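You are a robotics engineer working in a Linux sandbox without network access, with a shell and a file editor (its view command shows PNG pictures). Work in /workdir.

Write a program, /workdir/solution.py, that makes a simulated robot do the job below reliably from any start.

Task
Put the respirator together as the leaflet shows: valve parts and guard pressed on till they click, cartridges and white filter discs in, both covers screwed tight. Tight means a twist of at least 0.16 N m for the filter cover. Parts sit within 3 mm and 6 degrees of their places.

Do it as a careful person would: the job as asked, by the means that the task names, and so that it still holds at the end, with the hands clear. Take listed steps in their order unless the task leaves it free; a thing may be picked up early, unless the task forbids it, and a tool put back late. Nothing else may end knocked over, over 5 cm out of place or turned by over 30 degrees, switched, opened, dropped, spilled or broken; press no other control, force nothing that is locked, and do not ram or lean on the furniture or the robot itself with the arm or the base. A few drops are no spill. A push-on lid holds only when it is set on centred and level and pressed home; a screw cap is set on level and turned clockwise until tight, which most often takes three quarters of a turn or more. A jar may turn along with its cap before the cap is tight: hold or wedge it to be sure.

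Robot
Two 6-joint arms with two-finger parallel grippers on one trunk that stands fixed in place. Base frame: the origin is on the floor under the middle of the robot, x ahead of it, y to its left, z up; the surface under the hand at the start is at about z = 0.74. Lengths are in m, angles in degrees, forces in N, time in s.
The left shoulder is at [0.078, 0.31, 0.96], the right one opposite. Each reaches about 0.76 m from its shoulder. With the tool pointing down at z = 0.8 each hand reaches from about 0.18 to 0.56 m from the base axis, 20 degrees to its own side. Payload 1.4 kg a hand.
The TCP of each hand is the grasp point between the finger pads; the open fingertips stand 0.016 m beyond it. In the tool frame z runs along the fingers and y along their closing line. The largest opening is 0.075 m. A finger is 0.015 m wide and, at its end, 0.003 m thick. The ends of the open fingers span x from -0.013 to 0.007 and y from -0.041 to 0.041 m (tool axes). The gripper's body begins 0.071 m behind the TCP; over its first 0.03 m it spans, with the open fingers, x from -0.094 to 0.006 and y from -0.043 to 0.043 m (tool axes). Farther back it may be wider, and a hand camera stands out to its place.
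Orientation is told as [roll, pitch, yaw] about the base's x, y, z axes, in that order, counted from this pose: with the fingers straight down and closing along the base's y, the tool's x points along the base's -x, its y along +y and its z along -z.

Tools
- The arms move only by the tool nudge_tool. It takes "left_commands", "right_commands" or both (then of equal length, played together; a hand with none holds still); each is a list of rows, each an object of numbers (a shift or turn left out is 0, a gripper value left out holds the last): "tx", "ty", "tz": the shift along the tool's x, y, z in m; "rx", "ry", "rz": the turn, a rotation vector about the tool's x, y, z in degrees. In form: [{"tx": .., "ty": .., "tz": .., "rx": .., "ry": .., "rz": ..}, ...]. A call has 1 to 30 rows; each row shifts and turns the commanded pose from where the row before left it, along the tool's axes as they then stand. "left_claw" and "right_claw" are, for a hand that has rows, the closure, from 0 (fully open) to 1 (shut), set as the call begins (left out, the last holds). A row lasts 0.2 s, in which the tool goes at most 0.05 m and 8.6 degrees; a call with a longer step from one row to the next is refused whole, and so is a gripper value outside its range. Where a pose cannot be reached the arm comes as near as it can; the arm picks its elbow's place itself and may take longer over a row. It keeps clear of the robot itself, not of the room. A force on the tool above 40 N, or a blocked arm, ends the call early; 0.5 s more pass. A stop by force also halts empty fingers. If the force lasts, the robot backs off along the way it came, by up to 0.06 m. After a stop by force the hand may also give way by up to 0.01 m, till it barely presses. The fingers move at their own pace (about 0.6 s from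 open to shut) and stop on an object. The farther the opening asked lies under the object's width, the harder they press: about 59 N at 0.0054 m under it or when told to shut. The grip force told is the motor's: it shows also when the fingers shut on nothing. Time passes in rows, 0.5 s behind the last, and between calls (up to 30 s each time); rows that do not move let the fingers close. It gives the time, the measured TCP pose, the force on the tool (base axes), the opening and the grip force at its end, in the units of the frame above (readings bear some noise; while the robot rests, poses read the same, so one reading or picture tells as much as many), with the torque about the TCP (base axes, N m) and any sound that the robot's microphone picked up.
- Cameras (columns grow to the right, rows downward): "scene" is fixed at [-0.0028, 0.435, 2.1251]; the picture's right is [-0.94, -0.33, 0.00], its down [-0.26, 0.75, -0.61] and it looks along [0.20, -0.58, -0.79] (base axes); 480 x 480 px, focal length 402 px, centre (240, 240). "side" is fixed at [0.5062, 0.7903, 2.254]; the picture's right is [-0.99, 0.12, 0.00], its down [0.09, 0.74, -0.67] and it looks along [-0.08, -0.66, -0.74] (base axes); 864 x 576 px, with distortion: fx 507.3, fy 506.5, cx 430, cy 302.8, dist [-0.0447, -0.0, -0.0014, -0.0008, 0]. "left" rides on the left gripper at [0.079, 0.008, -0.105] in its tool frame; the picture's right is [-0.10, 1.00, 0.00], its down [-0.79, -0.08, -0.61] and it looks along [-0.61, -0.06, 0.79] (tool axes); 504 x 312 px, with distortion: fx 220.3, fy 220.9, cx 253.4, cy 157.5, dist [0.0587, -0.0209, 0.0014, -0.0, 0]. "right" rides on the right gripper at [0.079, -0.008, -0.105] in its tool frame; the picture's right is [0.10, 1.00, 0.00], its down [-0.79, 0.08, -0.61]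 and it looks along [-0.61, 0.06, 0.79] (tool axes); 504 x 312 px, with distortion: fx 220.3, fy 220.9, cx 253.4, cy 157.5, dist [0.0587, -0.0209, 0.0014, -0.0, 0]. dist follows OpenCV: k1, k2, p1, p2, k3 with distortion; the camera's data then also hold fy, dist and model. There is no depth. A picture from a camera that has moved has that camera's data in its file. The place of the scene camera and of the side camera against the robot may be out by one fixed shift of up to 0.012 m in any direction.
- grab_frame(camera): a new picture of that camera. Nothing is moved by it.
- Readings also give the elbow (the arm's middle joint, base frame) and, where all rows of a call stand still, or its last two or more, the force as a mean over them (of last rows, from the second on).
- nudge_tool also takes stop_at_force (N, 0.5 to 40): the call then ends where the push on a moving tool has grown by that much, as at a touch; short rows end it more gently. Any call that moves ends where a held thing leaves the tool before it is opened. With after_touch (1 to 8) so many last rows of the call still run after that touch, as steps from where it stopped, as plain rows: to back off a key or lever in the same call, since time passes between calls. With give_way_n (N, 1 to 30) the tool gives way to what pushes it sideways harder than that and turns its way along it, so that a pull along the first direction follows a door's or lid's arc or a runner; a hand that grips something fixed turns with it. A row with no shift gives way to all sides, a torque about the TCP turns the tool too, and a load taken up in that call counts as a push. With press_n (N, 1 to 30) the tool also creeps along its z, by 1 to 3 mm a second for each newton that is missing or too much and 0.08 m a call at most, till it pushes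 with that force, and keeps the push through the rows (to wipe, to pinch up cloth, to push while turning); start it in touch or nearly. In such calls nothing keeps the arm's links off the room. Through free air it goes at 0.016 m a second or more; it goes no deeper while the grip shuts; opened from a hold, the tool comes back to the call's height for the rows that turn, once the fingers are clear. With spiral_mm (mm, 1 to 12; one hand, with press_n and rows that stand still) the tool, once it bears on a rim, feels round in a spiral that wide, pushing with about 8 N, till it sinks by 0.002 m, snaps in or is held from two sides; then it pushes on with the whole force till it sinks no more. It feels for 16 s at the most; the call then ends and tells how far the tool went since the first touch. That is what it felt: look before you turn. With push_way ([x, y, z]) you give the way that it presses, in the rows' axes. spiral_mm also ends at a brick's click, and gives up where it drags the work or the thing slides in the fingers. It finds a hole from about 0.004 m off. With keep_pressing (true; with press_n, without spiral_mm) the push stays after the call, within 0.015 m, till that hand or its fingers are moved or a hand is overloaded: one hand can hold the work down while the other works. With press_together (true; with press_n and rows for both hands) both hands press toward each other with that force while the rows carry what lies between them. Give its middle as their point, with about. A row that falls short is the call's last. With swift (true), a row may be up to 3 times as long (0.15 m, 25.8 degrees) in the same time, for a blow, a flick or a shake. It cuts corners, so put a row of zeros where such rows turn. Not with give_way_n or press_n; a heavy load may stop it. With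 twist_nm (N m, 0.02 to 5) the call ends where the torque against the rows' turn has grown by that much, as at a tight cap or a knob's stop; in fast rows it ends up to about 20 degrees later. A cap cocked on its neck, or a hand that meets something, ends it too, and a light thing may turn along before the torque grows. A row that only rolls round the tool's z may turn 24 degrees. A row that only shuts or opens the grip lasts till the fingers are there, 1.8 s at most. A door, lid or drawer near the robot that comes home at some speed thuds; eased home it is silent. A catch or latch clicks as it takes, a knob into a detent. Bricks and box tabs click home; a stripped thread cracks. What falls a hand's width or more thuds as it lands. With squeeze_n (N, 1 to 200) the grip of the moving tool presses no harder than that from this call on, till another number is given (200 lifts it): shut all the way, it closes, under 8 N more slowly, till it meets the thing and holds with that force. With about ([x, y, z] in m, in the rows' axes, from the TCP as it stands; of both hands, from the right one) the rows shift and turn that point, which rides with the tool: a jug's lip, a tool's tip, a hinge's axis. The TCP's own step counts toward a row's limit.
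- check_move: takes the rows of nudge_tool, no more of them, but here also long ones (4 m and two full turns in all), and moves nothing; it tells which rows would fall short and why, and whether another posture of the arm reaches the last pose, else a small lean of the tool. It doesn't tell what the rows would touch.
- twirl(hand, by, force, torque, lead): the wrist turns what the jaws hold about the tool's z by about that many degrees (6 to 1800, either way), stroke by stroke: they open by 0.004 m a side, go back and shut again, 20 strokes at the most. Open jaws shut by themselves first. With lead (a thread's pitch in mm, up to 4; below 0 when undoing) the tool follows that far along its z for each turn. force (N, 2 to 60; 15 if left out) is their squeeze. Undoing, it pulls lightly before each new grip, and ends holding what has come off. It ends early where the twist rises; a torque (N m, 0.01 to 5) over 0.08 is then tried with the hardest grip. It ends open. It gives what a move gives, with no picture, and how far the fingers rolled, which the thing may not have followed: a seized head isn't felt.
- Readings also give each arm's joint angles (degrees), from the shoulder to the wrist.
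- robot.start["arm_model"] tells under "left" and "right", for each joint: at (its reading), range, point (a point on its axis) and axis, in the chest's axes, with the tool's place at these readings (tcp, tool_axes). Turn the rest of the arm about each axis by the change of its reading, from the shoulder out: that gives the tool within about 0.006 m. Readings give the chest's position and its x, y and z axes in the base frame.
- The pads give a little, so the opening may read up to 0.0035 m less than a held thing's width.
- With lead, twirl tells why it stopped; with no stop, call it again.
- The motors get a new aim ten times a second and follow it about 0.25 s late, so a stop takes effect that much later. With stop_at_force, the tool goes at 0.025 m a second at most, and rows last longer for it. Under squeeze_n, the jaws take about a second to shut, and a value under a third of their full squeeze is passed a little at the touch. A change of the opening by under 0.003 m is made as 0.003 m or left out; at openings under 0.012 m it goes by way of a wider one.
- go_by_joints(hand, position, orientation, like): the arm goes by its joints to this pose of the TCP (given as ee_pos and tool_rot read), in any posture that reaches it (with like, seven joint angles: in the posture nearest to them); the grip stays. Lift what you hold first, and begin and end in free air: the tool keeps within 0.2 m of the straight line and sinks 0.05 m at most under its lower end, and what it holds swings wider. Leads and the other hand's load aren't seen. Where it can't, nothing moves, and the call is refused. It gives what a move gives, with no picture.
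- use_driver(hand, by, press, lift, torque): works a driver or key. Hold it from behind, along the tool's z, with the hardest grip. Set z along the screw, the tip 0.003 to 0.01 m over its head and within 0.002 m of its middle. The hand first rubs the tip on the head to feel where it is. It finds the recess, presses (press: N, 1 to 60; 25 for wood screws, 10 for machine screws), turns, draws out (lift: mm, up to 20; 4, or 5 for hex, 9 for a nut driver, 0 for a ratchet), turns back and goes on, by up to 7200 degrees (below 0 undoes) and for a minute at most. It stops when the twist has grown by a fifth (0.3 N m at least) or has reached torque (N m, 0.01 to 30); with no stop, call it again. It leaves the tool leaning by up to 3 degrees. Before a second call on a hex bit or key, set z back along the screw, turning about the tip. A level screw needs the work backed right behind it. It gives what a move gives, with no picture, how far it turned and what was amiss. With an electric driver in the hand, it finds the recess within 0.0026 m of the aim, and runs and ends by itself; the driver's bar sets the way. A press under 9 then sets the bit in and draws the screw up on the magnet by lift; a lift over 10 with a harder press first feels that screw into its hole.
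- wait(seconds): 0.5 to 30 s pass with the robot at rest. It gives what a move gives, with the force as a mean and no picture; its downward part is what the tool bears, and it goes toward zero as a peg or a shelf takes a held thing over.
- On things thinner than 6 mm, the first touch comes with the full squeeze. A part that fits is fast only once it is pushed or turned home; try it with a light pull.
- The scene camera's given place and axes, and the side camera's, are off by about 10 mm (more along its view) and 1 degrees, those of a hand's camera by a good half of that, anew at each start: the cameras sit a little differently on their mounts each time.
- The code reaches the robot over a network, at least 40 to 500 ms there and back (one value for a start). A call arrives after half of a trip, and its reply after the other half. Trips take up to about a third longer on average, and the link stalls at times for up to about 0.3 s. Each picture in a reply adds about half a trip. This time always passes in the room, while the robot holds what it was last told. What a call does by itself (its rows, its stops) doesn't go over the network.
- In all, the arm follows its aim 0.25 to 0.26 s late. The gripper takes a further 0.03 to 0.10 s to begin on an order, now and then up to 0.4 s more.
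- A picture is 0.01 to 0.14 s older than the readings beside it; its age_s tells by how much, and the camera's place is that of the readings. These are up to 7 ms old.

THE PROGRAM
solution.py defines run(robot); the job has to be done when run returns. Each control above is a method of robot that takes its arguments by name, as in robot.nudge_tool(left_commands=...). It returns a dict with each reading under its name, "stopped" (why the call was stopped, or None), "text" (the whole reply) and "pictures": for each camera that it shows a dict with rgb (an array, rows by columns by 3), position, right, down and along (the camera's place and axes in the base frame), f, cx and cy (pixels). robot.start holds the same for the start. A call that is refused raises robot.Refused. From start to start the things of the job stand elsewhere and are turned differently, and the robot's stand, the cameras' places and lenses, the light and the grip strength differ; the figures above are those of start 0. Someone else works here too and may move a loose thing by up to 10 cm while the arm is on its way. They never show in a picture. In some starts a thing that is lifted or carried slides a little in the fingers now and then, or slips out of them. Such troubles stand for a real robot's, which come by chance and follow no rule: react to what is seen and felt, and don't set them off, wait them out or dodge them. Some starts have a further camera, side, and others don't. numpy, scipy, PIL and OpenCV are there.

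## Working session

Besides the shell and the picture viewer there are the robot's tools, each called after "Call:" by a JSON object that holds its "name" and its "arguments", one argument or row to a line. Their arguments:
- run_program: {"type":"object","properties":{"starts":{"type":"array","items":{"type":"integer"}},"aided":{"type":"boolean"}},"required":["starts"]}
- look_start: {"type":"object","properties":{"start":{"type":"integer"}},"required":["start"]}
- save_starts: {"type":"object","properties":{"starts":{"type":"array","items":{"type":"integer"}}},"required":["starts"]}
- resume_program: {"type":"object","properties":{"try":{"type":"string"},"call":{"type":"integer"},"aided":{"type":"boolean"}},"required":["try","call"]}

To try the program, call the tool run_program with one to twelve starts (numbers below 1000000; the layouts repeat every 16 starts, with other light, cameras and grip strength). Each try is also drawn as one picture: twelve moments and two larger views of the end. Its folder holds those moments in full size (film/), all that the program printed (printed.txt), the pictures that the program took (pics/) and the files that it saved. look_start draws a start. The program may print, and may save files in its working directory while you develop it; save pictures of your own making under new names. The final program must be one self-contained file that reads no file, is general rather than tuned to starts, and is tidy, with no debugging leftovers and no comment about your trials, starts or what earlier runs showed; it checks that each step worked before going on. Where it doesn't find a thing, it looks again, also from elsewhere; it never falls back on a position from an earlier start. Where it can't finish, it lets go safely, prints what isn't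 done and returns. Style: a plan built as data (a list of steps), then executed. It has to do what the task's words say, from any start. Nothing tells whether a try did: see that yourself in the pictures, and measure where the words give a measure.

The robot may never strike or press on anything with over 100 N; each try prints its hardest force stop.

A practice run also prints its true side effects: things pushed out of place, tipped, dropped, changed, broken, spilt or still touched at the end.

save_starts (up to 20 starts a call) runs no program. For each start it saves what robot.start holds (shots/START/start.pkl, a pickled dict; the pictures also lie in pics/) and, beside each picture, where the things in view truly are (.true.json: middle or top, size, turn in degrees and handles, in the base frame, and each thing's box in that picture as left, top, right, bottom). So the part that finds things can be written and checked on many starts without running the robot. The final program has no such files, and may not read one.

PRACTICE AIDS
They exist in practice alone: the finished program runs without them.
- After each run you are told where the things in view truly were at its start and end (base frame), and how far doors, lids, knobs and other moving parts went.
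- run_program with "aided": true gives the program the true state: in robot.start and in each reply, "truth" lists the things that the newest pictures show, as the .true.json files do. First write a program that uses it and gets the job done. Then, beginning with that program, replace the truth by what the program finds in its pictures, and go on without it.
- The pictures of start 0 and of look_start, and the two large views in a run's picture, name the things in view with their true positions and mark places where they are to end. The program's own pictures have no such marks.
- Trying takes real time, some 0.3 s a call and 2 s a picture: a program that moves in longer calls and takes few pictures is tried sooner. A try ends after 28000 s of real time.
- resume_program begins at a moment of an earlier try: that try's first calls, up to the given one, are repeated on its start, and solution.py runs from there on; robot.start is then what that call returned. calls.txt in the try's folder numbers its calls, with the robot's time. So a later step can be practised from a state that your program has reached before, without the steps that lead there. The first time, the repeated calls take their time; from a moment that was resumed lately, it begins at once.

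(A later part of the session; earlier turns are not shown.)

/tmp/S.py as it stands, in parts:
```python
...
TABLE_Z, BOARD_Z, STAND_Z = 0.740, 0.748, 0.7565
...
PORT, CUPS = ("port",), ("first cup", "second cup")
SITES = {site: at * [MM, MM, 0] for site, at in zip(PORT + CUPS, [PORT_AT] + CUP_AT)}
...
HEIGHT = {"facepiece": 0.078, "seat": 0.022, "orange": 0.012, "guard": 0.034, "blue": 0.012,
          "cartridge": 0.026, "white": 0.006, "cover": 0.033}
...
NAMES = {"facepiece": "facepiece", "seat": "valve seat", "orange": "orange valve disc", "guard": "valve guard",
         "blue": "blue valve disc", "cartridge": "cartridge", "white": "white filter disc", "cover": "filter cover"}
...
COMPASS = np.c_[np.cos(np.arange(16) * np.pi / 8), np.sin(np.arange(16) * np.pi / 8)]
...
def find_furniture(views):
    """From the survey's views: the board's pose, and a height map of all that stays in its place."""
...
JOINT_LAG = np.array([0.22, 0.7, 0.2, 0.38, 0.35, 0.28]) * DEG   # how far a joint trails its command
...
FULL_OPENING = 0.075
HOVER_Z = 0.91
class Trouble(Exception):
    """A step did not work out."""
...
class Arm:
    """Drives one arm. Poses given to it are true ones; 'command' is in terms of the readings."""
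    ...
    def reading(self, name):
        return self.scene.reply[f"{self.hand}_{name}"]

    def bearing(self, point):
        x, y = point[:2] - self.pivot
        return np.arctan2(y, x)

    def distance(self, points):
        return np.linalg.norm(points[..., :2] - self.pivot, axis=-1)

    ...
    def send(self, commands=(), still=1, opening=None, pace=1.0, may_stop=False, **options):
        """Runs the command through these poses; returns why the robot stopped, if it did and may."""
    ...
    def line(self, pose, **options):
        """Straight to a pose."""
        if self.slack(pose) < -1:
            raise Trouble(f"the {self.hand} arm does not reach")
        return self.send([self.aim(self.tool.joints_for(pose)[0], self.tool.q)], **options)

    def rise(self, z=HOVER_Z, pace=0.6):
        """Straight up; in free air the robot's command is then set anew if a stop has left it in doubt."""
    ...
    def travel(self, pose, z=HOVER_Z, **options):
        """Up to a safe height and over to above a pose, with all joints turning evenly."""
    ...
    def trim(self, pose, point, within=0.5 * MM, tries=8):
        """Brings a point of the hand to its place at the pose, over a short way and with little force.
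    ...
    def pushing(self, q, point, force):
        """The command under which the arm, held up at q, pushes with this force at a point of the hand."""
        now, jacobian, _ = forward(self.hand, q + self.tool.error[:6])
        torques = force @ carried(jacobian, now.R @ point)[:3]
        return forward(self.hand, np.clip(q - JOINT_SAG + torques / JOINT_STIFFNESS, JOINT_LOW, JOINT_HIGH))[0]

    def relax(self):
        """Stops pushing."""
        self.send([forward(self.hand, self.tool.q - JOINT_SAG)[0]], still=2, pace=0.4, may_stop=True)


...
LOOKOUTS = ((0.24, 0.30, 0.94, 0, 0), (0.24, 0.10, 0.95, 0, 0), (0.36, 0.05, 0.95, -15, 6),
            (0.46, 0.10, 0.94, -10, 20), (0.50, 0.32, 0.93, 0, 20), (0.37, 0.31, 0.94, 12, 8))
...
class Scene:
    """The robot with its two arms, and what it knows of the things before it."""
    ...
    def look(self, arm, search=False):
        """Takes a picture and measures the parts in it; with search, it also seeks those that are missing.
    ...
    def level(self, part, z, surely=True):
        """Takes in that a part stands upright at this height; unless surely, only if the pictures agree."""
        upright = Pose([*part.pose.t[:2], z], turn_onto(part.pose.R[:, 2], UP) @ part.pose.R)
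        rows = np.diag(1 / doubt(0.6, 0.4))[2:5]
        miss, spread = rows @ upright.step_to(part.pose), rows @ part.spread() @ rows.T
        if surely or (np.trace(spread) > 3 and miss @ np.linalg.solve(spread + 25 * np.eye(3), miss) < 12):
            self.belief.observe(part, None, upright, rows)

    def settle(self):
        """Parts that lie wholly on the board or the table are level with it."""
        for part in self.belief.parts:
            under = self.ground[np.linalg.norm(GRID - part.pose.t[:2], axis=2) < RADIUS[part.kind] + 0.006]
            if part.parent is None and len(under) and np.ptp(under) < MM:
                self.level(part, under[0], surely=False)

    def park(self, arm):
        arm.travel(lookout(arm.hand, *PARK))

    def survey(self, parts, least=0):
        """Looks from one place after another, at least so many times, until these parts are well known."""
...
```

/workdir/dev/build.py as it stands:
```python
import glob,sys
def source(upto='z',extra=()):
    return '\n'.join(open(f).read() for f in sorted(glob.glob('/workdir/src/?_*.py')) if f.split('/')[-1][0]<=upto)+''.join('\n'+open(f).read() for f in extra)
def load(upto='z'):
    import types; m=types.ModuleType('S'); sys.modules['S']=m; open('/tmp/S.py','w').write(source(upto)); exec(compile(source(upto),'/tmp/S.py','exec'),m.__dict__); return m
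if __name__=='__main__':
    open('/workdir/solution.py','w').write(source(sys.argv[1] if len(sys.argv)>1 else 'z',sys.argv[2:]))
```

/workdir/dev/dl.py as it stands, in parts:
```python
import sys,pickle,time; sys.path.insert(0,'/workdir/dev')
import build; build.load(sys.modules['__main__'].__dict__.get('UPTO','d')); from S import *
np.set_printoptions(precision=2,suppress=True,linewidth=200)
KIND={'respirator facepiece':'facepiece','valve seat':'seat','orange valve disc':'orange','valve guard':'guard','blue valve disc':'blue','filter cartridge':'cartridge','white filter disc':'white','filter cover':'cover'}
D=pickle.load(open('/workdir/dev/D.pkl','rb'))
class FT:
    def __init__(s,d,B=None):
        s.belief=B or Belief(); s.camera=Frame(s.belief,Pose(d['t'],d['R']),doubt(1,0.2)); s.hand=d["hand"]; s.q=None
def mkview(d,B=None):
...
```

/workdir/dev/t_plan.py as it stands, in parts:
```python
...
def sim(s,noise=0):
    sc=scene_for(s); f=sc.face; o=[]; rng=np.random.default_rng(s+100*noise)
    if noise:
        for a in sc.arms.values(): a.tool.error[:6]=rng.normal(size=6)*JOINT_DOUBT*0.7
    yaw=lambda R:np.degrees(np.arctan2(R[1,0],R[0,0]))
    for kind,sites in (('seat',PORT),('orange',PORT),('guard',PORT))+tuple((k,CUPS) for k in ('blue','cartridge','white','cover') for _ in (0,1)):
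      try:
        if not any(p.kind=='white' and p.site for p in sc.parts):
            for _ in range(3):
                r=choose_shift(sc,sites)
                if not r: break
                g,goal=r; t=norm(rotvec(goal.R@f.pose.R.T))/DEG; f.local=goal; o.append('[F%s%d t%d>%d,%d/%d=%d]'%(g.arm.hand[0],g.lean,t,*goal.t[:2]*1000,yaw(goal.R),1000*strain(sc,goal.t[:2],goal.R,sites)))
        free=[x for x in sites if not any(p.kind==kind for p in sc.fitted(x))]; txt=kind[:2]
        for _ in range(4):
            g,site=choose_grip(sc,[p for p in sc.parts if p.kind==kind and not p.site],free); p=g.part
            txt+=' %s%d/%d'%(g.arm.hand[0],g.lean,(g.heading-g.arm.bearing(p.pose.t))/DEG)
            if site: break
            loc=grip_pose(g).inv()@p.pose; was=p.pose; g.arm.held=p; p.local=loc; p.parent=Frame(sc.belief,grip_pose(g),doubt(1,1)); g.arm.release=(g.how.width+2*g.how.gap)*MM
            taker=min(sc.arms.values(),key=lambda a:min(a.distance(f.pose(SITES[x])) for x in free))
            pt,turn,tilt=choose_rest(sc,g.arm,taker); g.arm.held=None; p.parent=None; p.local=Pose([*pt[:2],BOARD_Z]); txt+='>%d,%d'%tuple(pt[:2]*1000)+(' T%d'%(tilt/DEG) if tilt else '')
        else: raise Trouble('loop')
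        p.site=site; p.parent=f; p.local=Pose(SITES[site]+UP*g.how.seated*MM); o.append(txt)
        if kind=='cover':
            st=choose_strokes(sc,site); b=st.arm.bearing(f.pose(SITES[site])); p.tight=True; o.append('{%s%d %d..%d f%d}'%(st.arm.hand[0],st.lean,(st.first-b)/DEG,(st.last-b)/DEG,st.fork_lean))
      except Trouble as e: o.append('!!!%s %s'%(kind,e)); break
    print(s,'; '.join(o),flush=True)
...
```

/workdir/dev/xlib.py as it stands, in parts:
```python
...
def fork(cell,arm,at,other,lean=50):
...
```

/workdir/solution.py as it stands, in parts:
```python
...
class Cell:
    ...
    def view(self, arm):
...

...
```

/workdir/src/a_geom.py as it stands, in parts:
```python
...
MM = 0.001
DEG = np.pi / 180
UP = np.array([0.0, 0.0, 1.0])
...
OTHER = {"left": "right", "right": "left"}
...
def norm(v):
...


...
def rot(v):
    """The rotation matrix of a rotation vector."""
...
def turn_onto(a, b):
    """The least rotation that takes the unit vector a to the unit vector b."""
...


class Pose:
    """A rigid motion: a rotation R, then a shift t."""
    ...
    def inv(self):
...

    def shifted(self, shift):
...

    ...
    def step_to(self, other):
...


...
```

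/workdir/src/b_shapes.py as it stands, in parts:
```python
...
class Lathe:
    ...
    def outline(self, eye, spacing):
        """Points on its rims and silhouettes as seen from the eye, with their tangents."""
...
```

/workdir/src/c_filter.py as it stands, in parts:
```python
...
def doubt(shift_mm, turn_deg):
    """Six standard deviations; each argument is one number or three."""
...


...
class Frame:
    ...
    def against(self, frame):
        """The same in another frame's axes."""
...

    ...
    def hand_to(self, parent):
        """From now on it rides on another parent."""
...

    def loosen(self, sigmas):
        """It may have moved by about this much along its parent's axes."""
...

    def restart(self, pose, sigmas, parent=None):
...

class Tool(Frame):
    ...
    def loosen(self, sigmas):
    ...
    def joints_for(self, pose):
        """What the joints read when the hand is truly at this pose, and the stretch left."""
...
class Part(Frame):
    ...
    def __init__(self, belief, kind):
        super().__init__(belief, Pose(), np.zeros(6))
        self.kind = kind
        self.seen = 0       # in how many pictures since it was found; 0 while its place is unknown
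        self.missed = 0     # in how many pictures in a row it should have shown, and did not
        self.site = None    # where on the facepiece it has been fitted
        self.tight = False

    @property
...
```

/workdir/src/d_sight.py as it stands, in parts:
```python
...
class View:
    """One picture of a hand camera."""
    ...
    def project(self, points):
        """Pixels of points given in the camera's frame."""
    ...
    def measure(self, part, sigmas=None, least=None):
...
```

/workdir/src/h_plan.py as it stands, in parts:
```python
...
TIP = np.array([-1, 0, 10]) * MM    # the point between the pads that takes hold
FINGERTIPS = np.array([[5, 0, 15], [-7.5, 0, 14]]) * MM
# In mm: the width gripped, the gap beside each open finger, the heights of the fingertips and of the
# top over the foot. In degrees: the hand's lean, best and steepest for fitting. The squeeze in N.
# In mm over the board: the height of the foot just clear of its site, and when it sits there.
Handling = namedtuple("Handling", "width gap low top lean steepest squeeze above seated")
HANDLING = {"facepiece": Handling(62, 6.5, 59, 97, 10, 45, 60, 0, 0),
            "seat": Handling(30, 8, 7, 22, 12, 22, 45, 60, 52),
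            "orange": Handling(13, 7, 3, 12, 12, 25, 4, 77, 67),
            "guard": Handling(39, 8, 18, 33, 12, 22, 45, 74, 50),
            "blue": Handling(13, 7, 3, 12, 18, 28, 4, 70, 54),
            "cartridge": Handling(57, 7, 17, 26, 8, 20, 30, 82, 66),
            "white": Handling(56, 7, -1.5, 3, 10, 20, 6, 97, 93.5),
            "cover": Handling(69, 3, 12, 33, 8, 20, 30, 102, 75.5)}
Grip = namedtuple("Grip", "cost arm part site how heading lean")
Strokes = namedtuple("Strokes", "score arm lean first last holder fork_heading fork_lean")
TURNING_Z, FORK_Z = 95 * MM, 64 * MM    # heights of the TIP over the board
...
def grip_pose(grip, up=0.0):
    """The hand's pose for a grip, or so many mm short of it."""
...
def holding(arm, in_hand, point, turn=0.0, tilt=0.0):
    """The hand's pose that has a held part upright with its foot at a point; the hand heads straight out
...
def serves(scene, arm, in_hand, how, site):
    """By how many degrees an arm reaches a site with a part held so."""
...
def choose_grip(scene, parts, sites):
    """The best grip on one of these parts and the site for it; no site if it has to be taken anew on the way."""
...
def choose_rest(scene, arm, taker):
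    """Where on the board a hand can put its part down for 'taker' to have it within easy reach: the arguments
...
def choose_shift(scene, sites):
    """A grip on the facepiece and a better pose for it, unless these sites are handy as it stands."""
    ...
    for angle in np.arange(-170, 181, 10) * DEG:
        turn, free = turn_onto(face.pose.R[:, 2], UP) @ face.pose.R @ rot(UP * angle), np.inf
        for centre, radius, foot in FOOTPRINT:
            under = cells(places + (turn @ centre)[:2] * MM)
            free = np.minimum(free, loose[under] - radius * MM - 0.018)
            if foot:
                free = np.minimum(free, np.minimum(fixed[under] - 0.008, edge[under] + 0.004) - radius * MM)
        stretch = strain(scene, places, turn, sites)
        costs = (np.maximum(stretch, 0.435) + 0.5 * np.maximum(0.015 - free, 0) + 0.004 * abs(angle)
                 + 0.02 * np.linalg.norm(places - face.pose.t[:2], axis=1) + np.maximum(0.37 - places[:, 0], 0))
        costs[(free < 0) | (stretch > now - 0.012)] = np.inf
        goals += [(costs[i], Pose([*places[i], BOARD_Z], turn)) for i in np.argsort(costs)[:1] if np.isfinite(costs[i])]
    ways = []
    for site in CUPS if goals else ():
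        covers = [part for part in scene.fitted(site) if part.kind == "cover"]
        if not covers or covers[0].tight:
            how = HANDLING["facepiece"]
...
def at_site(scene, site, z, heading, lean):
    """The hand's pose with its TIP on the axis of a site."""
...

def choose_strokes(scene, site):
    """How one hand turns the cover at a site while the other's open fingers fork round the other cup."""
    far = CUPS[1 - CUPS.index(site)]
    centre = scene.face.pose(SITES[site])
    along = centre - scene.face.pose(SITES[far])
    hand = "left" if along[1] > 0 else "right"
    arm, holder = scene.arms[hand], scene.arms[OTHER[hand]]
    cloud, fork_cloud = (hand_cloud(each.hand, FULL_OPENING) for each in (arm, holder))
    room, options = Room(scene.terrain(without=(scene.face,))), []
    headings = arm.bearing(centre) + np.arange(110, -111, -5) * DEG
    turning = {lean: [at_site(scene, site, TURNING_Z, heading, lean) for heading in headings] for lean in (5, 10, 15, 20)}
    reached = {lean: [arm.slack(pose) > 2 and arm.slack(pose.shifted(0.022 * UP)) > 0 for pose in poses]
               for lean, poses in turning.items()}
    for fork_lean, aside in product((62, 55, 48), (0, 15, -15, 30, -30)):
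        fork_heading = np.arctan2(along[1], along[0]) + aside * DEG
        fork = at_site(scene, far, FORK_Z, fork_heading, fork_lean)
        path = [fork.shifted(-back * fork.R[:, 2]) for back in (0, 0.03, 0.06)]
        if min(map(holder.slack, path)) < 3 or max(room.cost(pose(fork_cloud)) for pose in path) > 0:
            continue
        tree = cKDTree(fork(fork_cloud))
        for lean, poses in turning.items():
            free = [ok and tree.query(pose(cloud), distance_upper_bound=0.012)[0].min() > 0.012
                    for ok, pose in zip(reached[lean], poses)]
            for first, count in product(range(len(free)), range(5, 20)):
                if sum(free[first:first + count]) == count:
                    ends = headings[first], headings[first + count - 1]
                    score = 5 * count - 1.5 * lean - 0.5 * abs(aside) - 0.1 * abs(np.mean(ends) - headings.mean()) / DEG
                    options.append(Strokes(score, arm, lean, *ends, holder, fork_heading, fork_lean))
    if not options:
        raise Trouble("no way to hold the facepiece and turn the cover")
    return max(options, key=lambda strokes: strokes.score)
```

```bash
cd /workdir && python3 - <<'E'
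import re
p='src/h_plan.py'; s=open(p).read()
s=s.replace("0.004 * abs(angle)","0.008 * abs(angle)")
s=s.replace('''def choose_strokes(scene, site):''','''def fork_pose(scene, site, heading, lean, back=0.0):
    """The pose of a hand whose open fingers fork round the cup at a site, or so many mm short of it."""
    way = rot(UP * heading) @ [-1, 0, 0.3]
    return at_site(scene, site, FORK_Z, heading, lean).shifted(way * back * MM)


def choose_strokes(scene, site):''')
s=s.replace('''        fork = at_site(scene, far, FORK_Z, fork_heading, fork_lean)
        path = [fork.shifted(-back * fork.R[:, 2]) for back in (0, 0.03, 0.06)]
''','''        path = [fork_pose(scene, far, fork_heading, fork_lean, back) for back in (0, 30, 60)]
''').replace("tree = cKDTree(fork(fork_cloud))","tree = cKDTree(path[0](fork_cloud))")
s=s.replace('''Strokes = namedtuple("Strokes", "score arm lean first last holder fork_heading fork_lean")''','''Strokes = namedtuple("Strokes", "score arm lean first last holder fork")''')
s=s.replace("*ends, holder, fork_heading, fork_lean))","*ends, holder, (far, fork_heading, fork_lean)))")
open(p,'w').write(s)
p='src/c_filter.py'; s=open(p).read()
s=s.replace('''        self.tight = False
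''','''        self.turned = 0.0   # how far it has been screwed on
        self.tight = False
''')
open(p,'w').write(s)
p='dev/t_plan.py'; s=open(p).read()
s=s.replace("st.fork_lean","st.fork[2]")
open(p,'w').write(s)
E
cat > src/i_job.py <<'E'

# ---------------------------------------------------------------- handling the parts

CREEP = doubt(0.4, 0.4)                         # how a held part may shift between two looks
SLIDE = doubt((1, 1, 0.15), (0.2, 0.2, 1))      # how the facepiece may slide when it is touched
PRESS_FORCES = (9, 14, 19, 24, 28, 32, 35, 38)
TIGHT_TWIST = 0.3                               # N m, well over the 0.16 asked for
FULL_THREAD = 720 * DEG


def watch(scene, arm, *parts):
    """Looks whether these parts are still about where they were thought to be."""
    if arm.held:
        arm.held.loosen(CREEP)
    shown = scene.look(arm)
    for part in parts:
        if shown[part] is False:
            part.loosen(doubt(3, 8) if part is arm.held else doubt((4, 4, 0.5), (0.5, 0.5, 5)))
            if scene.view.measure(part) is False:
                raise Trouble(f"the {NAMES[part.kind]} has moved")
            part.missed = 0


def close_on(arm, how):
    arm.send(still=9, opening=0, squeeze_n=how.squeeze)
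    if not 0.35 * how.width < arm.tool.opening / MM < how.width + 4:
        raise Trouble("the grip missed")


def take(scene, grip):
    """Comes down round a part, grips it and lifts it."""
    arm, part, how = grip.arm, grip.part, grip.how
    clear = how.top - how.low
    scene.park(scene.arms[OTHER[arm.hand]])
    arm.release = min((how.width + 2 * how.gap) * MM, FULL_OPENING)
    arm.travel(grip_pose(grip), opening=arm.release)
    watch(scene, arm, part)
    for up, pace in ((clear + 35, 1), (clear + 7, 0.3)):
        arm.line(grip_pose(grip, up), pace=pace)
        watch(scene, arm, part)
    arm.trim(grip_pose(grip, clear + 4), TIP, 0.8 * MM)
    watch(scene, arm, part)
    for up in np.linspace(clear + 4, 0, int((clear + 4) / 8) + 2)[1:]:
        arm.trim(grip_pose(grip, up), TIP, MM, tries=3 if up else 6)
    watch(scene, arm, part)
    if norm(arm.miss(grip_pose(grip), TIP)) > 3.5 * MM:
        raise Trouble("the fingers do not get round the " + NAMES[part.kind])
    close_on(arm, how)
    part.hand_to(arm.tool)
    part.loosen(doubt((0.7, 1.5, 0.7), 3 if how.width < 35 else 1))
    arm.held, part.site = part, None
    watch(scene, arm, part)
    arm.rise(arm.tool.pose.t[2] + 0.055, pace=0.4)
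    watch(scene, arm, part)


def let_go(scene, arm, opening, onto):
    arm.relax()
    part, arm.held, arm.release = arm.held, None, opening
    part.hand_to(onto)
    arm.send(still=5, opening=opening)


def put_down(scene, arm, pose, z=HOVER_Z):
    """Sets the held part down on the board, with the hand at this pose."""
    part = arm.held
    arm.travel(pose, z, pace=0.6)
    watch(scene, arm, part)
    arm.line(pose.shifted(12 * MM * UP), pace=0.5)
    watch(scene, arm, part)
    for up in (5, 0, -3):
        arm.trim(pose.shifted(up * MM * UP), TIP, 1.5 * MM, tries=3)
    let_go(scene, arm, arm.release, None)
    part.loosen(doubt(3, 12 if abs(part.pose.R[2, 2]) < 0.99 else 4))
    scene.level(part, BOARD_Z)
    arm.rise()
    watch(scene, arm, part)


def make_handy(scene, sites):
    """Moves the facepiece to where the arms reach these sites with ease."""
    for _ in range(3):
        shift = choose_shift(scene, sites)
        if not shift:
            return
        grip, goal = shift
        scene.face.home = scene.face.pose
        take(scene, grip)
        put_down(scene, grip.arm, goal @ scene.face.local.inv(), grip.arm.tool.pose.t[2])


def place_on(scene, part, site):
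    """How far a part is off the axis of a site, and the height of its foot, in mm."""
    off = (part.against(scene.face)[0].t - SITES[site]) / MM
    return norm(off[:2]), off[2]


def lower_in(scene, arm, site):
    """Brings the held part over a site and lowers it until it rests there."""
    part, face = arm.held, scene.face
    how = HANDLING[part.kind]

    def at(z, aside=(0, 0)):
        return holding(arm, part.local, face.pose(SITES[site] + np.r_[aside, z] * MM))

    arm.travel(at(how.above))
    watch(scene, arm, face, part)
    for up, pace in ((20, 1), (6, 0.25)):
        arm.line(at(how.above + up), pace=pace)
        watch(scene, arm, face, part)
    for aside in [(0, 0), (0, 0), *(1.3 * COMPASS[::4]), *(2.3 * COMPASS[2::4])]:
        for _ in range(4):
            arm.trim(at(how.above, aside), part.local.t)
            watch(scene, arm, face, part)
            if norm(arm.miss(at(how.above, aside), part.local.t)[:2]) < 0.7 * MM:
                break
        for z in np.linspace(how.above, how.seated, int((how.above - how.seated) / 4.5) + 2)[1:]:
            miss = arm.trim(at(z, aside), part.local.t, tries=3)
            face.loosen(SLIDE)
            watch(scene, arm, face, part)
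            if miss[2] < -3 * MM:
                break
        if part.kind == "white":
            return
        arm.send([arm.pushing(arm.tool.q, part.local.t, -force * UP) for force in (2, 4, 5)], still=3)
        face.loosen(SLIDE)
        watch(scene, arm, face, part)
        if place_on(scene, part, site)[1] < how.seated + how.leeway:
            return
        arm.relax()
    raise Trouble(f"the {NAMES[part.kind]} does not go into its place")


def press_home(scene, arm, site):
    """Pushes harder and harder until it clicks. The push slants toward the facepiece's middle, lest it tip."""
    part, clicks = arm.held, scene.clicks
    if HANDLING[part.kind].squeeze < 20:
        arm.send(still=5, opening=0, squeeze_n=20)
    q, start = arm.tool.q, arm.tool.pose.t
    way = -UP - 0.2 * scene.face.pose.R @ SITES[site] / norm(SITES[site]) * (site in CUPS)
    force = 5
    for more in PRESS_FORCES:
        stop = arm.send([arm.pushing(q, part.local.t, way * each) for each in np.linspace(force, more, 4)[1:]],
                        still=3, may_stop=True)
        force = more * (not stop)
        if stop or scene.clicks > clicks or norm(arm.tool.pose.t - start) > 0.025:
            break
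    if force:
        arm.send([arm.pushing(q, part.local.t, way * each) for each in np.linspace(force, 0, 6)[1:]], still=2, may_stop=True)
    scene.face.loosen(3 * SLIDE)
    if scene.clicks == clicks:
        raise Trouble(f"the {NAMES[part.kind]} did not click")


def sweep(arm, start, centre, angle, push=0, **options):
    """Turns the hand from a pose about the upright through a point, pushing down with so many N."""
    q, lag, commands = arm.tool.q, 0, []
    for part in np.linspace(0, angle, int(abs(angle) / (5 * DEG)) + 2)[1:]:
        turn = rot(UP * part)
        before, q = q, arm.tool.joints_for(Pose(centre + turn @ (start.t - centre), turn @ start.R))[0]
        lag = np.clip(lag + 2 * (q - before), -JOINT_LAG, JOINT_LAG)
        commands.append(arm.pushing(q + lag, TIP, -push * UP))
    return arm.send(commands, still=3, **options)


def catch_thread(scene, arm, site):
    """The first little turn, after which the cover stays on."""
    sweep(arm, arm.tool.pose, arm.held.pose.t, -18 * DEG, push=4)
    arm.held.turned = 0
    scene.face.loosen(doubt((3, 3, 0.15), (0.2, 0.2, 6)))


def fit(scene, step):
    """Fits one part of a kind, or at least brings it nearer to that."""
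    free = [site for site in step.sites if all(part.kind != step.kind for part in scene.fitted(site))]
    arm = next((arm for arm in scene.arms.values() if arm.held), None)
    scene.survey([part for part in scene.parts if not part.site and not (arm and part is arm.held)])
    if not arm:
        scene.settle()
        make_handy(scene, step.sites)
        grip = choose_grip(scene, [part for part in scene.parts if part.kind == step.kind and not part.site], free)[0]
        take(scene, grip)
        arm = grip.arm
    part, how = arm.held, HANDLING[arm.held.kind]
    axis = part.local.R[:, 2]
    handy = part.kind == step.kind and -3 < np.arctan2(-axis[0], -axis[2]) / DEG < how.steepest + 5 and abs(axis[1]) < 0.2
    sites = [site for site in free if handy and serves(scene, arm, part.local, how, site) > 0]
    if not sites:
        taker = min(scene.arms.values(), key=lambda each: min(each.distance(scene.face.pose(SITES[site])) for site in free))
        return put_down(scene, arm, holding(arm, part.local, *choose_rest(scene, arm, taker)))
    site = min(sites, key=lambda site: arm.distance(scene.face.pose(SITES[site])))
    scene.park(scene.arms[OTHER[arm.hand]])
    lower_in(scene, arm, site)
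    if step.finish:
        step.finish(scene, arm, site)
    let_go(scene, arm, min((how.width + 10) * MM, FULL_OPENING), scene.face)
    upright = turn_onto(part.local.R[:, 2], UP) @ part.local.R
    part.restart(Pose(SITES[site] + UP * how.seated * MM, upright), doubt(1, 1), scene.face)
    part.site = site
    watch(scene, arm, scene.face)
    arm.rise()
    watch(scene, arm, scene.face, part)


def leave_fork(scene, holder):
    """Draws a hand that lies low and flat back before it rises."""
    pose = holder.tool.pose
    if pose.R[2, 2] > -0.75 and pose.t[2] < HOVER_Z - 0.03 and not holder.held:
        back = -pose.R[:, 2] * [1, 1, 0]
        holder.send([Pose(0.05 * back / norm(back) + 0.015 * UP) @ holder.command], pace=0.3, may_stop=True)


def tighten(scene, step):
    """Screws a cover on, stroke by stroke, while the other hand keeps the facepiece from turning along."""
    face, how = scene.face, HANDLING["cover"]
    cover = next(part for part in scene.parts if part.kind == "cover" and part.site and not part.tight)
    scene.survey([part for part in scene.parts if not part.site])
    strokes = choose_strokes(scene, cover.site)
    arm, holder = strokes.arm, strokes.holder

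    def ready(up=0):
        return at_site(scene, cover.site, TURNING_Z + up * MM, strokes.first, strokes.lean)

    scene.park(holder)
    arm.release = holder.release = FULL_OPENING
    arm.travel(ready(), opening=FULL_OPENING)
    watch(scene, arm, face)
    holder.travel(fork_pose(scene, *strokes.fork, 70), opening=FULL_OPENING)
    for back, pace in ((70, 0.7), (50, 0.3), (25, 0.2), (0, 0.2)):
        watch(scene, holder, face)
        holder.line(fork_pose(scene, *strokes.fork, back), pace=pace)
    face.loosen(SLIDE)
    watch(scene, arm, face)
    arm.line(ready(24), pace=0.5)
    watch(scene, arm, face)
    for up in (21, 14, 7):
        arm.trim(ready(up), TIP, 0.8 * MM, tries=4)
    while not cover.tight:
        arm.trim(ready(), TIP, 1.2 * MM, tries=4)
        close_on(arm, how)
        start = face.pose.inv() @ arm.tool.pose
        stop = sweep(arm, arm.tool.pose, arm.tool.pose(TIP), strokes.last - strokes.first, push=4,
                     twist_nm=TIGHT_TWIST, may_stop=True)
        arm.relax()
        arm.send(still=4, opening=FULL_OPENING)
        face.loosen(doubt((4, 4, 0.15), (0.2, 0.2, 6)))
        cover.loosen(doubt((0, 0, 0.5), 0))
        watch(scene, arm, face, cover)
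        cover.turned -= start.step_to(face.pose.inv() @ arm.tool.pose)[5]
        if stop and "twist" in stop and cover.turned > 0.8 * FULL_THREAD:
            cover.tight = True
        elif stop or cover.turned > 1.3 * FULL_THREAD:
            raise Trouble("the cover does not screw on as it should")
        else:
            heading = np.arctan2(-arm.tool.pose.R[1, 0], -arm.tool.pose.R[0, 0])
            back = (strokes.first - heading + np.pi / 2) % (2 * np.pi) - np.pi / 2
            sweep(arm, at_site(scene, cover.site, TURNING_Z, heading, strokes.lean), ready()(TIP), back)
            face.loosen(SLIDE)
            watch(scene, arm, face)
    arm.rise()
    leave_fork(scene, holder)
    scene.park(holder)


def recover(scene):
    """Brings both hands into free air, holding only what they still have."""
    for arm in sorted(scene.arms.values(), key=lambda arm: arm.tool.pose.R[2, 2]):
        part = arm.held
        if part and arm.tool.opening < 0.3 * HANDLING[part.kind].width * MM:
            part.hand_to(None)
            arm.held, part.seen = None, 0
        if not arm.held and arm.tool.pose.t[2] < HOVER_Z - 0.012:
            arm.send(still=5, opening=arm.release, may_stop=True)
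        leave_fork(scene, arm)
        arm.rise()


# ---------------------------------------------------------------- the job

def find(scene, step):
    scene.board, scene.ground = find_furniture(scene.survey([scene.face], least=2 * len(LOOKOUTS)))


def done(scene, step):
    if step.skill is find:
        return scene.board is not None
    fitted = [part for part in scene.parts if part.kind == step.kind and part.site]
    return sum(part.tight or step.skill is fit for part in fitted) >= step.count


Step = namedtuple("Step", "text skill kind sites count finish", defaults=(None,) * 4)
PLAN = [
    Step("find the facepiece and the parts", find),
    Step("press the valve seat into the small port", fit, "seat", PORT, 1, press_home),
    Step("press the orange disc onto the seat's pin", fit, "orange", PORT, 1, press_home),
    Step("press the guard on", fit, "guard", PORT, 1, press_home),
    Step("press a blue disc onto the pin in one cup", fit, "blue", CUPS, 1, press_home),
    Step("press a blue disc onto the pin in the other cup", fit, "blue", CUPS, 2, press_home),
    Step("put one cartridge in", fit, "cartridge", CUPS, 1),
    Step("put the other cartridge in", fit, "cartridge", CUPS, 2),
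    Step("lay a white disc on one cartridge", fit, "white", CUPS, 1),
    Step("lay a white disc on the other cartridge", fit, "white", CUPS, 2),
    Step("set one cover on", fit, "cover", CUPS, 1, catch_thread),
    Step("screw that cover tight", tighten, "cover", CUPS, 1),
    Step("set the other cover on", fit, "cover", CUPS, 2, catch_thread),
    Step("screw that cover tight too", tighten, "cover", CUPS, 2),
]
TRIES = 8


def run(robot):
    scene, tries = Scene(robot), dict.fromkeys(PLAN, 0)
    while True:
        step = next((step for step in PLAN if not done(scene, step)), None)
        if step is None or tries[step] == TRIES:
            break
        tries[step] += 1
        try:
            step.skill(scene, step)
        except (Trouble, robot.Refused) as trouble:
            print(f"{step.text}: {trouble}")
            recover(scene)
    for arm in scene.arms.values():
        scene.park(arm)
    left = [step.text for step in PLAN if not done(scene, step)]
    print("Not done: " + "; ".join(left) if left else "The respirator is put together.")
E
python3 - <<'E'
p='/workdir/src/h_plan.py'; s=open(p).read()
a=s.index("# In mm: the width gripped"); b=s.index("Grip = namedtuple")
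s=s[:a]+'''# In mm: the width gripped, the gap beside each open finger, the heights of the fingertips and of the
# top over the foot. In degrees: the hand's lean, best and steepest for fitting. The squeeze in N.
# In mm over the board: the height of the foot just clear of its site, and when it sits there;
# and how much higher it may seem to rest.
Handling = namedtuple("Handling", "width gap low top lean steepest squeeze above seated leeway")
HANDLING = {"facepiece": Handling(62, 6.5, 59, 97, 10, 45, 60, 0, 0, 0),
            "seat": Handling(30, 8, 7, 22, 12, 22, 45, 60, 52, 2.8),
            "orange": Handling(13, 7, 3, 12, 12, 25, 4, 77, 67, 3),
            "guard": Handling(39, 8, 18, 33, 12, 22, 45, 74, 50, 3.2),
            "blue": Handling(13, 7, 3, 12, 18, 28, 4, 70, 54, 3.5),
            "cartridge": Handling(57, 7, 17, 26, 8, 20, 30, 82, 66, 3),
            "white": Handling(56, 7, -1.5, 3, 10, 20, 6, 97, 93.5, 0),
            "cover": Handling(69, 3, 12, 33, 8, 20, 30, 102, 75.5, 1.2)}
'''+s[b:]
open(p,'w').write(s)
E
cat > dev/hooks.py <<'E'
import pickle,os,time,traceback,sys
np.set_printoptions(precision=1,suppress=True,linewidth=220)
KIND={'respirator facepiece':'facepiece','valve seat':'seat','orange valve disc':'orange','valve guard':'guard','blue valve disc':'blue','filter cartridge':'cartridge','white filter disc':'white','filter cover':'cover'}
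LOG=open('log.txt','w')
def note(*a): print(*a,file=LOG,flush=True)
class Spy:
    def __init__(s,robot): s.robot=robot; s.start=robot.start; s.Refused=robot.Refused; s.n=0; s.seen=[]; s.log=[('start',{},s.slim(robot.start))]; s.eat(robot.start)
    def slim(s,r):
        r=dict(r)
        if r.get('pictures'): r['pictures']={c:{**p,'rgb':cv2.imencode('.png',p['rgb'][...,::-1])[1].tobytes()} for c,p in r['pictures'].items()}
        return r
    def eat(s,r):
        if r.get('truth'): s.seen=r['truth']
    def __getattr__(s,name):
        f=getattr(s.robot,name)
        def g(**kw):
            try: r=f(**kw)
            except s.Refused as e: s.log.append((name,kw,{'refused':str(e)})); note('   REFUSED',name,e); raise
            s.n+=1; s.eat(r); s.log.append((name,kw,s.slim(r)))
            extra={k:v for k,v in r.items() if k not in('pictures','truth','text','taken','stops so far','time','chest position','chest axes') and not k.startswith(('left_','right_')) and 'joints allow' not in k and v is not None}
            if extra and name!='check_move': note('   #%d'%s.n,name,extra)
            return r
        return g
    def save(s): pickle.dump(s.log,open('log.pkl','wb'))
def overlay(v,name,sc=2):
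    im=cv2.resize(np.clip(255*(v.rgb/255)**0.75*(1-0.15*v.blind[...,None]),0,255).astype(np.uint8),None,fx=sc,fy=sc,interpolation=cv2.INTER_CUBIC)
    for p in v.belief.parts:
        pose=p.against(v.camera)[0]; X,n,s=v.outline(p,pose)
        if len(X):
            for u in v.project(pose(X)): cv2.circle(im,tuple(np.round((u+.5)*sc-.5).astype(int)),0,(255,0,0),-1)
    cv2.imwrite(name+'.jpg',im[::-1,::-1,::-1])
def truth_of(sc,part):
    c=[t for t in sc.robot.seen if KIND.get(t['name'])==part.kind]
    return min(c,key=lambda t:norm(t['centre']-part.middle)) if c else None
def f1(v): return '('+' '.join('%.1f'%x for x in v)+')'
def f0(v): return '('+' '.join('%.0f'%x for x in v)+')'
def yaw(R): return np.degrees(np.arctan2(R[1,0],R[0,0]))
def tilt(R): return np.degrees(np.arccos(min(1,R[2,2])))
def describe(sc,part):
    f=sc.face; t=truth_of(sc,part); tf=truth_of(sc,f); s=part.kind[:4]; rel=part.against(f)[0]
    site=min(SITES.values(),key=lambda x:norm(x[:2]-rel.t[:2]))
    if part is not f and norm(site[:2]-rel.t[:2])<0.015:
        s+=' on'+f1((rel.t-site)*1000)+' t%.1f'%tilt(rel.R)
        if t and tf: s+=' true'+f1((rot(-UP*tf['yaw']*DEG)@(np.array(t['centre'])-tf['centre'])+[0,0,0.039-HEIGHT[part.kind]/2]-site)*1000)+' t%d'%t['tilt']+(' y%d'%((t['yaw']-tf['yaw'])%360) if part.kind=='cover' else '')
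    else:
        s+=f0(part.middle*1000)+' t%.0f'%tilt(part.pose.R)+(' y%.0f'%yaw(part.pose.R) if part is f else '')
        if t: s+=' err'+f0((part.middle-t['centre'])*1000)+' t%d'%t['tilt']+(' y%d'%t['yaw'] if part is f else '')
    return s
SHARES={}
_measure=View.measure
def measure_(v,part,*a,**k):
    v.share=None; r=_measure(v,part,*a,**k)
    if not a: SHARES.setdefault(part,[]).append('-' if r is None else '%d%s'%(100*v.share,'' if r else '!'))
    return r
View.measure=measure_
_watch=watch
def watch(sc,arm,*parts,**k):
    SHARES.clear(); fr=sys._getframe(1); bad=True
    try: r=_watch(sc,arm,*parts,**k); bad=False; return r
    finally:
        note('#%d %s:%d %s'%(sc.robot.n,fr.f_code.co_name,fr.f_lineno,arm.hand[0]),' | '.join(describe(sc,p)+' s'+','.join(SHARES.get(p,[])) for p in parts),'F'+f0(sc.reply.get(arm.hand+'_mean force',arm.reading('ft_force'))),'w%.1f'%(1000*arm.tool.opening))
        if bad: overlay(sc.view,'v%04d'%sc.robot.n)
_look=Scene.look
def look_(sc,arm,search=False):
    r=_look(sc,arm,search)
    if search: note('#%d search %s'%(sc.robot.n,arm.hand[0]),' '.join('%s%d/%d'%(p.kind[:2],p.seen,p.missed) for p in sc.parts if not p.site))
    return r
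Scene.look=look_
def traced(name,say=lambda *a,**k:''):
    f=globals()[name]
    def g(*a,**k):
        sc=next((x for x in a if isinstance(x,Scene)),None) or a[0].scene
        note('>> #%d %s'%(sc.robot.n,name),say(*a,**k),'t=%.0f real=%.0f'%(sc.reply['time'],time.time()-T0))
        try: return f(*a,**k)
        except Trouble as e: note('!! #%d %s: %s'%(sc.robot.n,name,e)); raise
    globals()[name]=g; return f,g
T0=time.time()
swap=dict([traced('take',lambda sc,g:'%s %s lean %d turn %d cost %.1f'%(g.arm.hand,g.part.kind,g.lean,(g.heading-g.arm.bearing(g.part.pose.t))/DEG,g.cost)),
  traced('put_down',lambda sc,a,p,*z:f0(p.t*1000)),traced('lower_in',lambda sc,a,s:s+' in hand'+f1(a.held.local.t*1000)+f0(a.held.local.R[:,2]*57.3)),traced('press_home'),traced('catch_thread'),traced('recover'),traced('find'),
  traced('fit',lambda sc,s:s.text),traced('tighten')])
PLAN=[s._replace(skill=swap.get(s.skill,s.skill),finish=swap.get(s.finish,s.finish)) for s in PLAN]
_trim=Arm.trim
def trim_(arm,pose,point,*a,**k):
    n=arm.scene.robot.n; m0=arm.miss(pose,point); m=_trim(arm,pose,point,*a,**k); note('     trim',f1(m0*1000),'->',f1(m*1000),arm.scene.robot.n-n); return m
Arm.trim=trim_
_send=Arm.send
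def send_(arm,*a,**k):
    p=arm.tool.pose
    try: return _send(arm,*a,**k)
    finally:
        who=sys._getframe(1).f_code.co_name; sc=arm.scene
        if who in('press_home','sweep','relax','close_on'):
            t=truth_of(sc,sc.face); note('     #%d %s'%(sc.robot.n,who),'F'+f1(sc.reply.get(arm.hand+'_mean force',arm.reading('ft_force'))),'Tz %.2f'%arm.reading('torque')[2],'moved'+f1((arm.tool.pose.t-p.t)*1000),'yaw %.0f'%yaw(arm.tool.pose.R@p.R.T),'w%.1f'%(1000*arm.tool.opening),'g%.0f'%arm.reading('grip_force'),
               *(['turned %.0f'%(p.turned/DEG) for p in sc.parts if p.kind=='cover' and p.site and not p.tight]))
Arm.send=send_
_run=run
def run(robot):
    spy=Spy(robot)
    try: _run(spy)
    except Exception: note(traceback.format_exc()); raise
    finally: note('END real=%.0f calls=%d'%(time.time()-T0,spy.n)); spy.save()
E
python3 dev/build.py z dev/hooks.py && (cd /tmp && python3 -c "
import sys; sys.path.insert(0,'/workdir'); import solution") ; cd dev && (OMP_NUM_THREADS=1 python3 t_plan.py 0 1 > /tmp/p0.txt & OMP_NUM_THREADS=1 python3 t_plan.py 1 1 > /tmp/p1.txt; wait; cat /tmp/p0.txt /tmp/p1.txt | cut -c1-330)
```

```text
0 se r12/29; or r12/0; gu r12/0; [Fr18 t0>388,-65/-74=462]; bl r18/0; bl l18/0; ca r8/0; ca l8/0; wh r10/0; wh l10/0; co l8/0; {l5 95..35 f62}; co r16/0; {r5 14..-45 f62}
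2 se r12/0; or r12/0; gu r12/0; [Fr10 t0>442,-12/-90=472]; [Fl10 t170>424,-18/80=454]; bl r18/19; bl r22/0; ca r8/0; ca r8/0; wh r10/0; wh l10/80; co r8/0; {r5 -35..-90 f62}; co l16/0; {l5 70..14 f62}
4 se l12/0; or l12/0; gu l12/0; [Fl18 t9>400,-12/-80=436]; bl l18/0; bl r18/0; ca l8/0; ca r8/0; wh l10/0; wh r10/0; co l8/0; {l5 80..20 f62}; co r8/0; {r5 -14..-70 f62}
6 se l12/0; or l12/0; gu l12/0; [Fr10 t69>388,24/-107=435]; bl l18/0; bl r18/0; ca l8/0; ca r8/0; wh l10/0; wh r10/0; co l8/0; {l5 59..5 f62}; co r8/0; {r5 -29..-90 f62}
8 se r12/0; or r16/-40; gu r12/0; [Fr10 t99>418,12/82=434]; bl r18/19; bl r42/0>330,90 l18/0; ca l8/0; ca r8/0; wh r10/0; wh l10/40; co l8/0; {l5 70..14 f62}; co r20/0; {r5 -35..-90 f62}
10 [Fr14 t100>520,-83/-27=433]; se r12/0; or r16/-29; gu r12/0; [Fr10 t119>424,-53/92=466]; bl r18/0; bl r30/0>400,-269 r18/0; ca r8/0; ca l28/0>390,100 l8/0; wh r10/0; wh l10/0; co r8/0; {r5 -14..-70 f62}; co l12/0; {l5 90..35 f62}
12 [Fr34 t9>544,-89/-48=443]; se r12/0; or r24/-20; gu r12/0; [Fr14 t29>430,-59/-78=488]; bl r18/0; bl l18/0; ca r8/0; ca l8/0; wh r10/0; wh l10/0; co l8/0; {l5 85..25 f62}; co r32/0>410,-219 r8/-10; {r5 -5..-59 f62}
14 se l12/0; or l12/-10; gu l12/0; [Fl10 t89>394,-35/99=432]; bl r18/0; bl r18/0; ca r8/0; ca r8/0; wh r10/0; wh l10/0; co r8/0; {r5 -14..-70 f62}; co l8/0; {l5 95..40 f62}
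79.4359118938446
1 se r12/0; or r12/0; gu r12/0; [Fr10 t0>394,-12/-88=432]; bl r14/99; bl r54/10>290,50 T10 l18/0; ca l8/-10; ca r4/0; wh r10/0; wh r10/29; co l8/0; {l5 85..29 f62}; co r28/10>400,-180 r8/0; {r5 -5..-65 f62}
3 se l12/0; or l12/0; gu l12/0; [Fr14 t0>400,0/-88=433]; bl r18/0; bl r18/0; ca r12/0; ca l24/0>390,160 l8/0; wh l10/0; wh r10/0; co l8/0; {l5 70..10 f62}; co r8/20; {r5 -25..-80 f62}
5 se r12/-20; or r12/-10; gu r12/0; [Fr10 t9>388,42/-100=444]; bl l18/-10; bl r42/-10>360,-99 r18/0; ca l12/0; ca r8/0; wh r10/0; wh l18/-29; co l8/0; {l5 65..10 f62}; co r8/0; {r5 -40..-95 f62}
7 [Fr10 t70>502,-161/21=434]; se r12/0; or r12/0; gu r12/0; [Fr10 t70>382,-59/91=440]; bl r18/0; bl l18/20; ca r8/0; ca l8/0; wh r10/0; wh l10/0; co l8/0; {l5 90..35 f62}; co r36/0>410,-219 r8/0; {r5 -25..-90 f62}
9 se r12/50; or r12/0; gu r12/0; [Fr10 t10>370,-77/-79=456]; bl r6/-29; bl r2/10; ca r8/0; ca l8/9; wh r10/0; wh r14/0; co r8/0; {r5 9..-50 f62}; co l8/0; {l5 90..29 f62}
11 se r12/0; or r12/10; gu r12/0; [Fr10 t9>370,-89/-84=465]; bl r18/0; bl r14/0; ca r8/0; ca l20/0; wh r10/0; wh l10/0; co r8/0; {r5 -14..-80 f62}; co l8/0; {l10 90..29 f62}
13 [Fl10 t89>502,60/-164=433]; se l12/10; or l12/-80; gu l12/0; [Fl10 t60>370,-12/-104=433]; bl r18/0; bl l18/0; ca l8/0; ca r16/0; wh r10/0; wh l10/0; co r12/0; {r5 -40..-95 f62}; co l8/0; {l5 70..14 f62}
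15 se r12/0; or r12/-20; gu r12/0; [Fr18 t9>430,-101/-85=516]; bl r18/0; bl l34/0>390,-209 r18/0; ca r8/30; ca r16/0; [Fr10 t170>436,60/105=498]; wh l10/20; wh r10/0; co l8/0; {l5 90..35 f62}; co r20/0; {r10 -5..-59 f62}
80.42216777801514
```

Call:
{"name": "run_program", "arguments": {
  "starts": [1],
  "aided": true
}}

```text
start 1: the program ran to its end; ended at 186 s after 106 calls; force stops 0; side effects: mask flap is still touched; picture: runs/028_start1/film.png
truly, at the start (base frame, m): respirator facepiece middle [0.472, -0.148, 0.787], turned -88.0 degrees; filter cartridge middle [0.262, -0.056, 0.759], turned 175.0 degrees; white filter disc middle [0.364, 0.114, 0.758], turned -88.0 degrees; filter cartridge middle [0.265, -0.252, 0.759], turned 141.0 degrees; white filter disc middle [0.383, -0.416, 0.758], turned -88.0 degrees; valve seat middle [0.337, -0.051, 0.76], turned -16.0 degrees; orange valve disc middle [0.323, -0.153, 0.754], turned -88.0 degrees; valve guard middle [0.346, -0.217, 0.765], turned 89.0 degrees; blue valve disc middle [0.574, -0.023, 0.752], turned 136.0 degrees; filter cover middle [0.5, 0.193, 0.763], turned 21.0 degrees; blue valve disc middle [0.277, -0.356, 0.753], turned -142.0 degrees; filter cover middle [0.592, -0.428, 0.763], turned -96.0 degrees; respirator board middle [0.423, -0.15, 0.748], turned -88.0 degrees; respirator leaflet middle [0.707, -0.15, 0.873], turned -90.0 degrees
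truly, at the end (base frame, m): respirator facepiece middle [0.471, -0.147, 0.787], turned -87.0 degrees; filter cartridge middle [0.261, -0.056, 0.759], turned 175.0 degrees; white filter disc middle [0.364, 0.113, 0.758], turned -88.0 degrees; filter cartridge middle [0.265, -0.252, 0.759], turned 141.0 degrees; white filter disc middle [0.383, -0.416, 0.758], turned -88.0 degrees; valve seat middle [0.42, -0.15, 0.811], turned -34.0 degrees; orange valve disc middle [0.236, -0.426, 0.969], turned -118.0 degrees; valve guard middle [0.346, -0.217, 0.765], turned 89.0 degrees; blue valve disc middle [0.574, -0.023, 0.752], turned 136.0 degrees; filter cover middle [0.5, 0.193, 0.763], turned 21.0 degrees; blue valve disc middle [0.277, -0.356, 0.753], turned -142.0 degrees; filter cover middle [0.593, -0.428, 0.763], turned -96.0 degrees; respirator board middle [0.423, -0.15, 0.748], turned -88.0 degrees
press the orange disc onto the seat's pin: the orange valve disc has moved
press the orange disc onto the seat's pin: the orange valve disc has moved
press the orange disc onto the seat's pin: the orange valve disc has moved
press the orange disc onto the seat's pin: the orange valve disc has moved
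press the orange disc onto the seat's pin: the orange valve disc has moved
press the orange disc onto the seat's pin: the orange valve disc has moved
press the orange disc onto the seat's pin: the orange valve disc has moved
press the orange disc onto the seat's pin: the orange valve disc has moved
Not done: press the orange disc onto the seat's pin; press the guard on; press a blue disc onto the pin in one cup; press a blue disc onto the pin in the other cup; put one cartridge in; put the other cartridge in; lay a white disc on one cartridge; lay a white disc on the other cartridge; set one cover on; screw that cover tight; set the other cover on; screw that cover tight too
```

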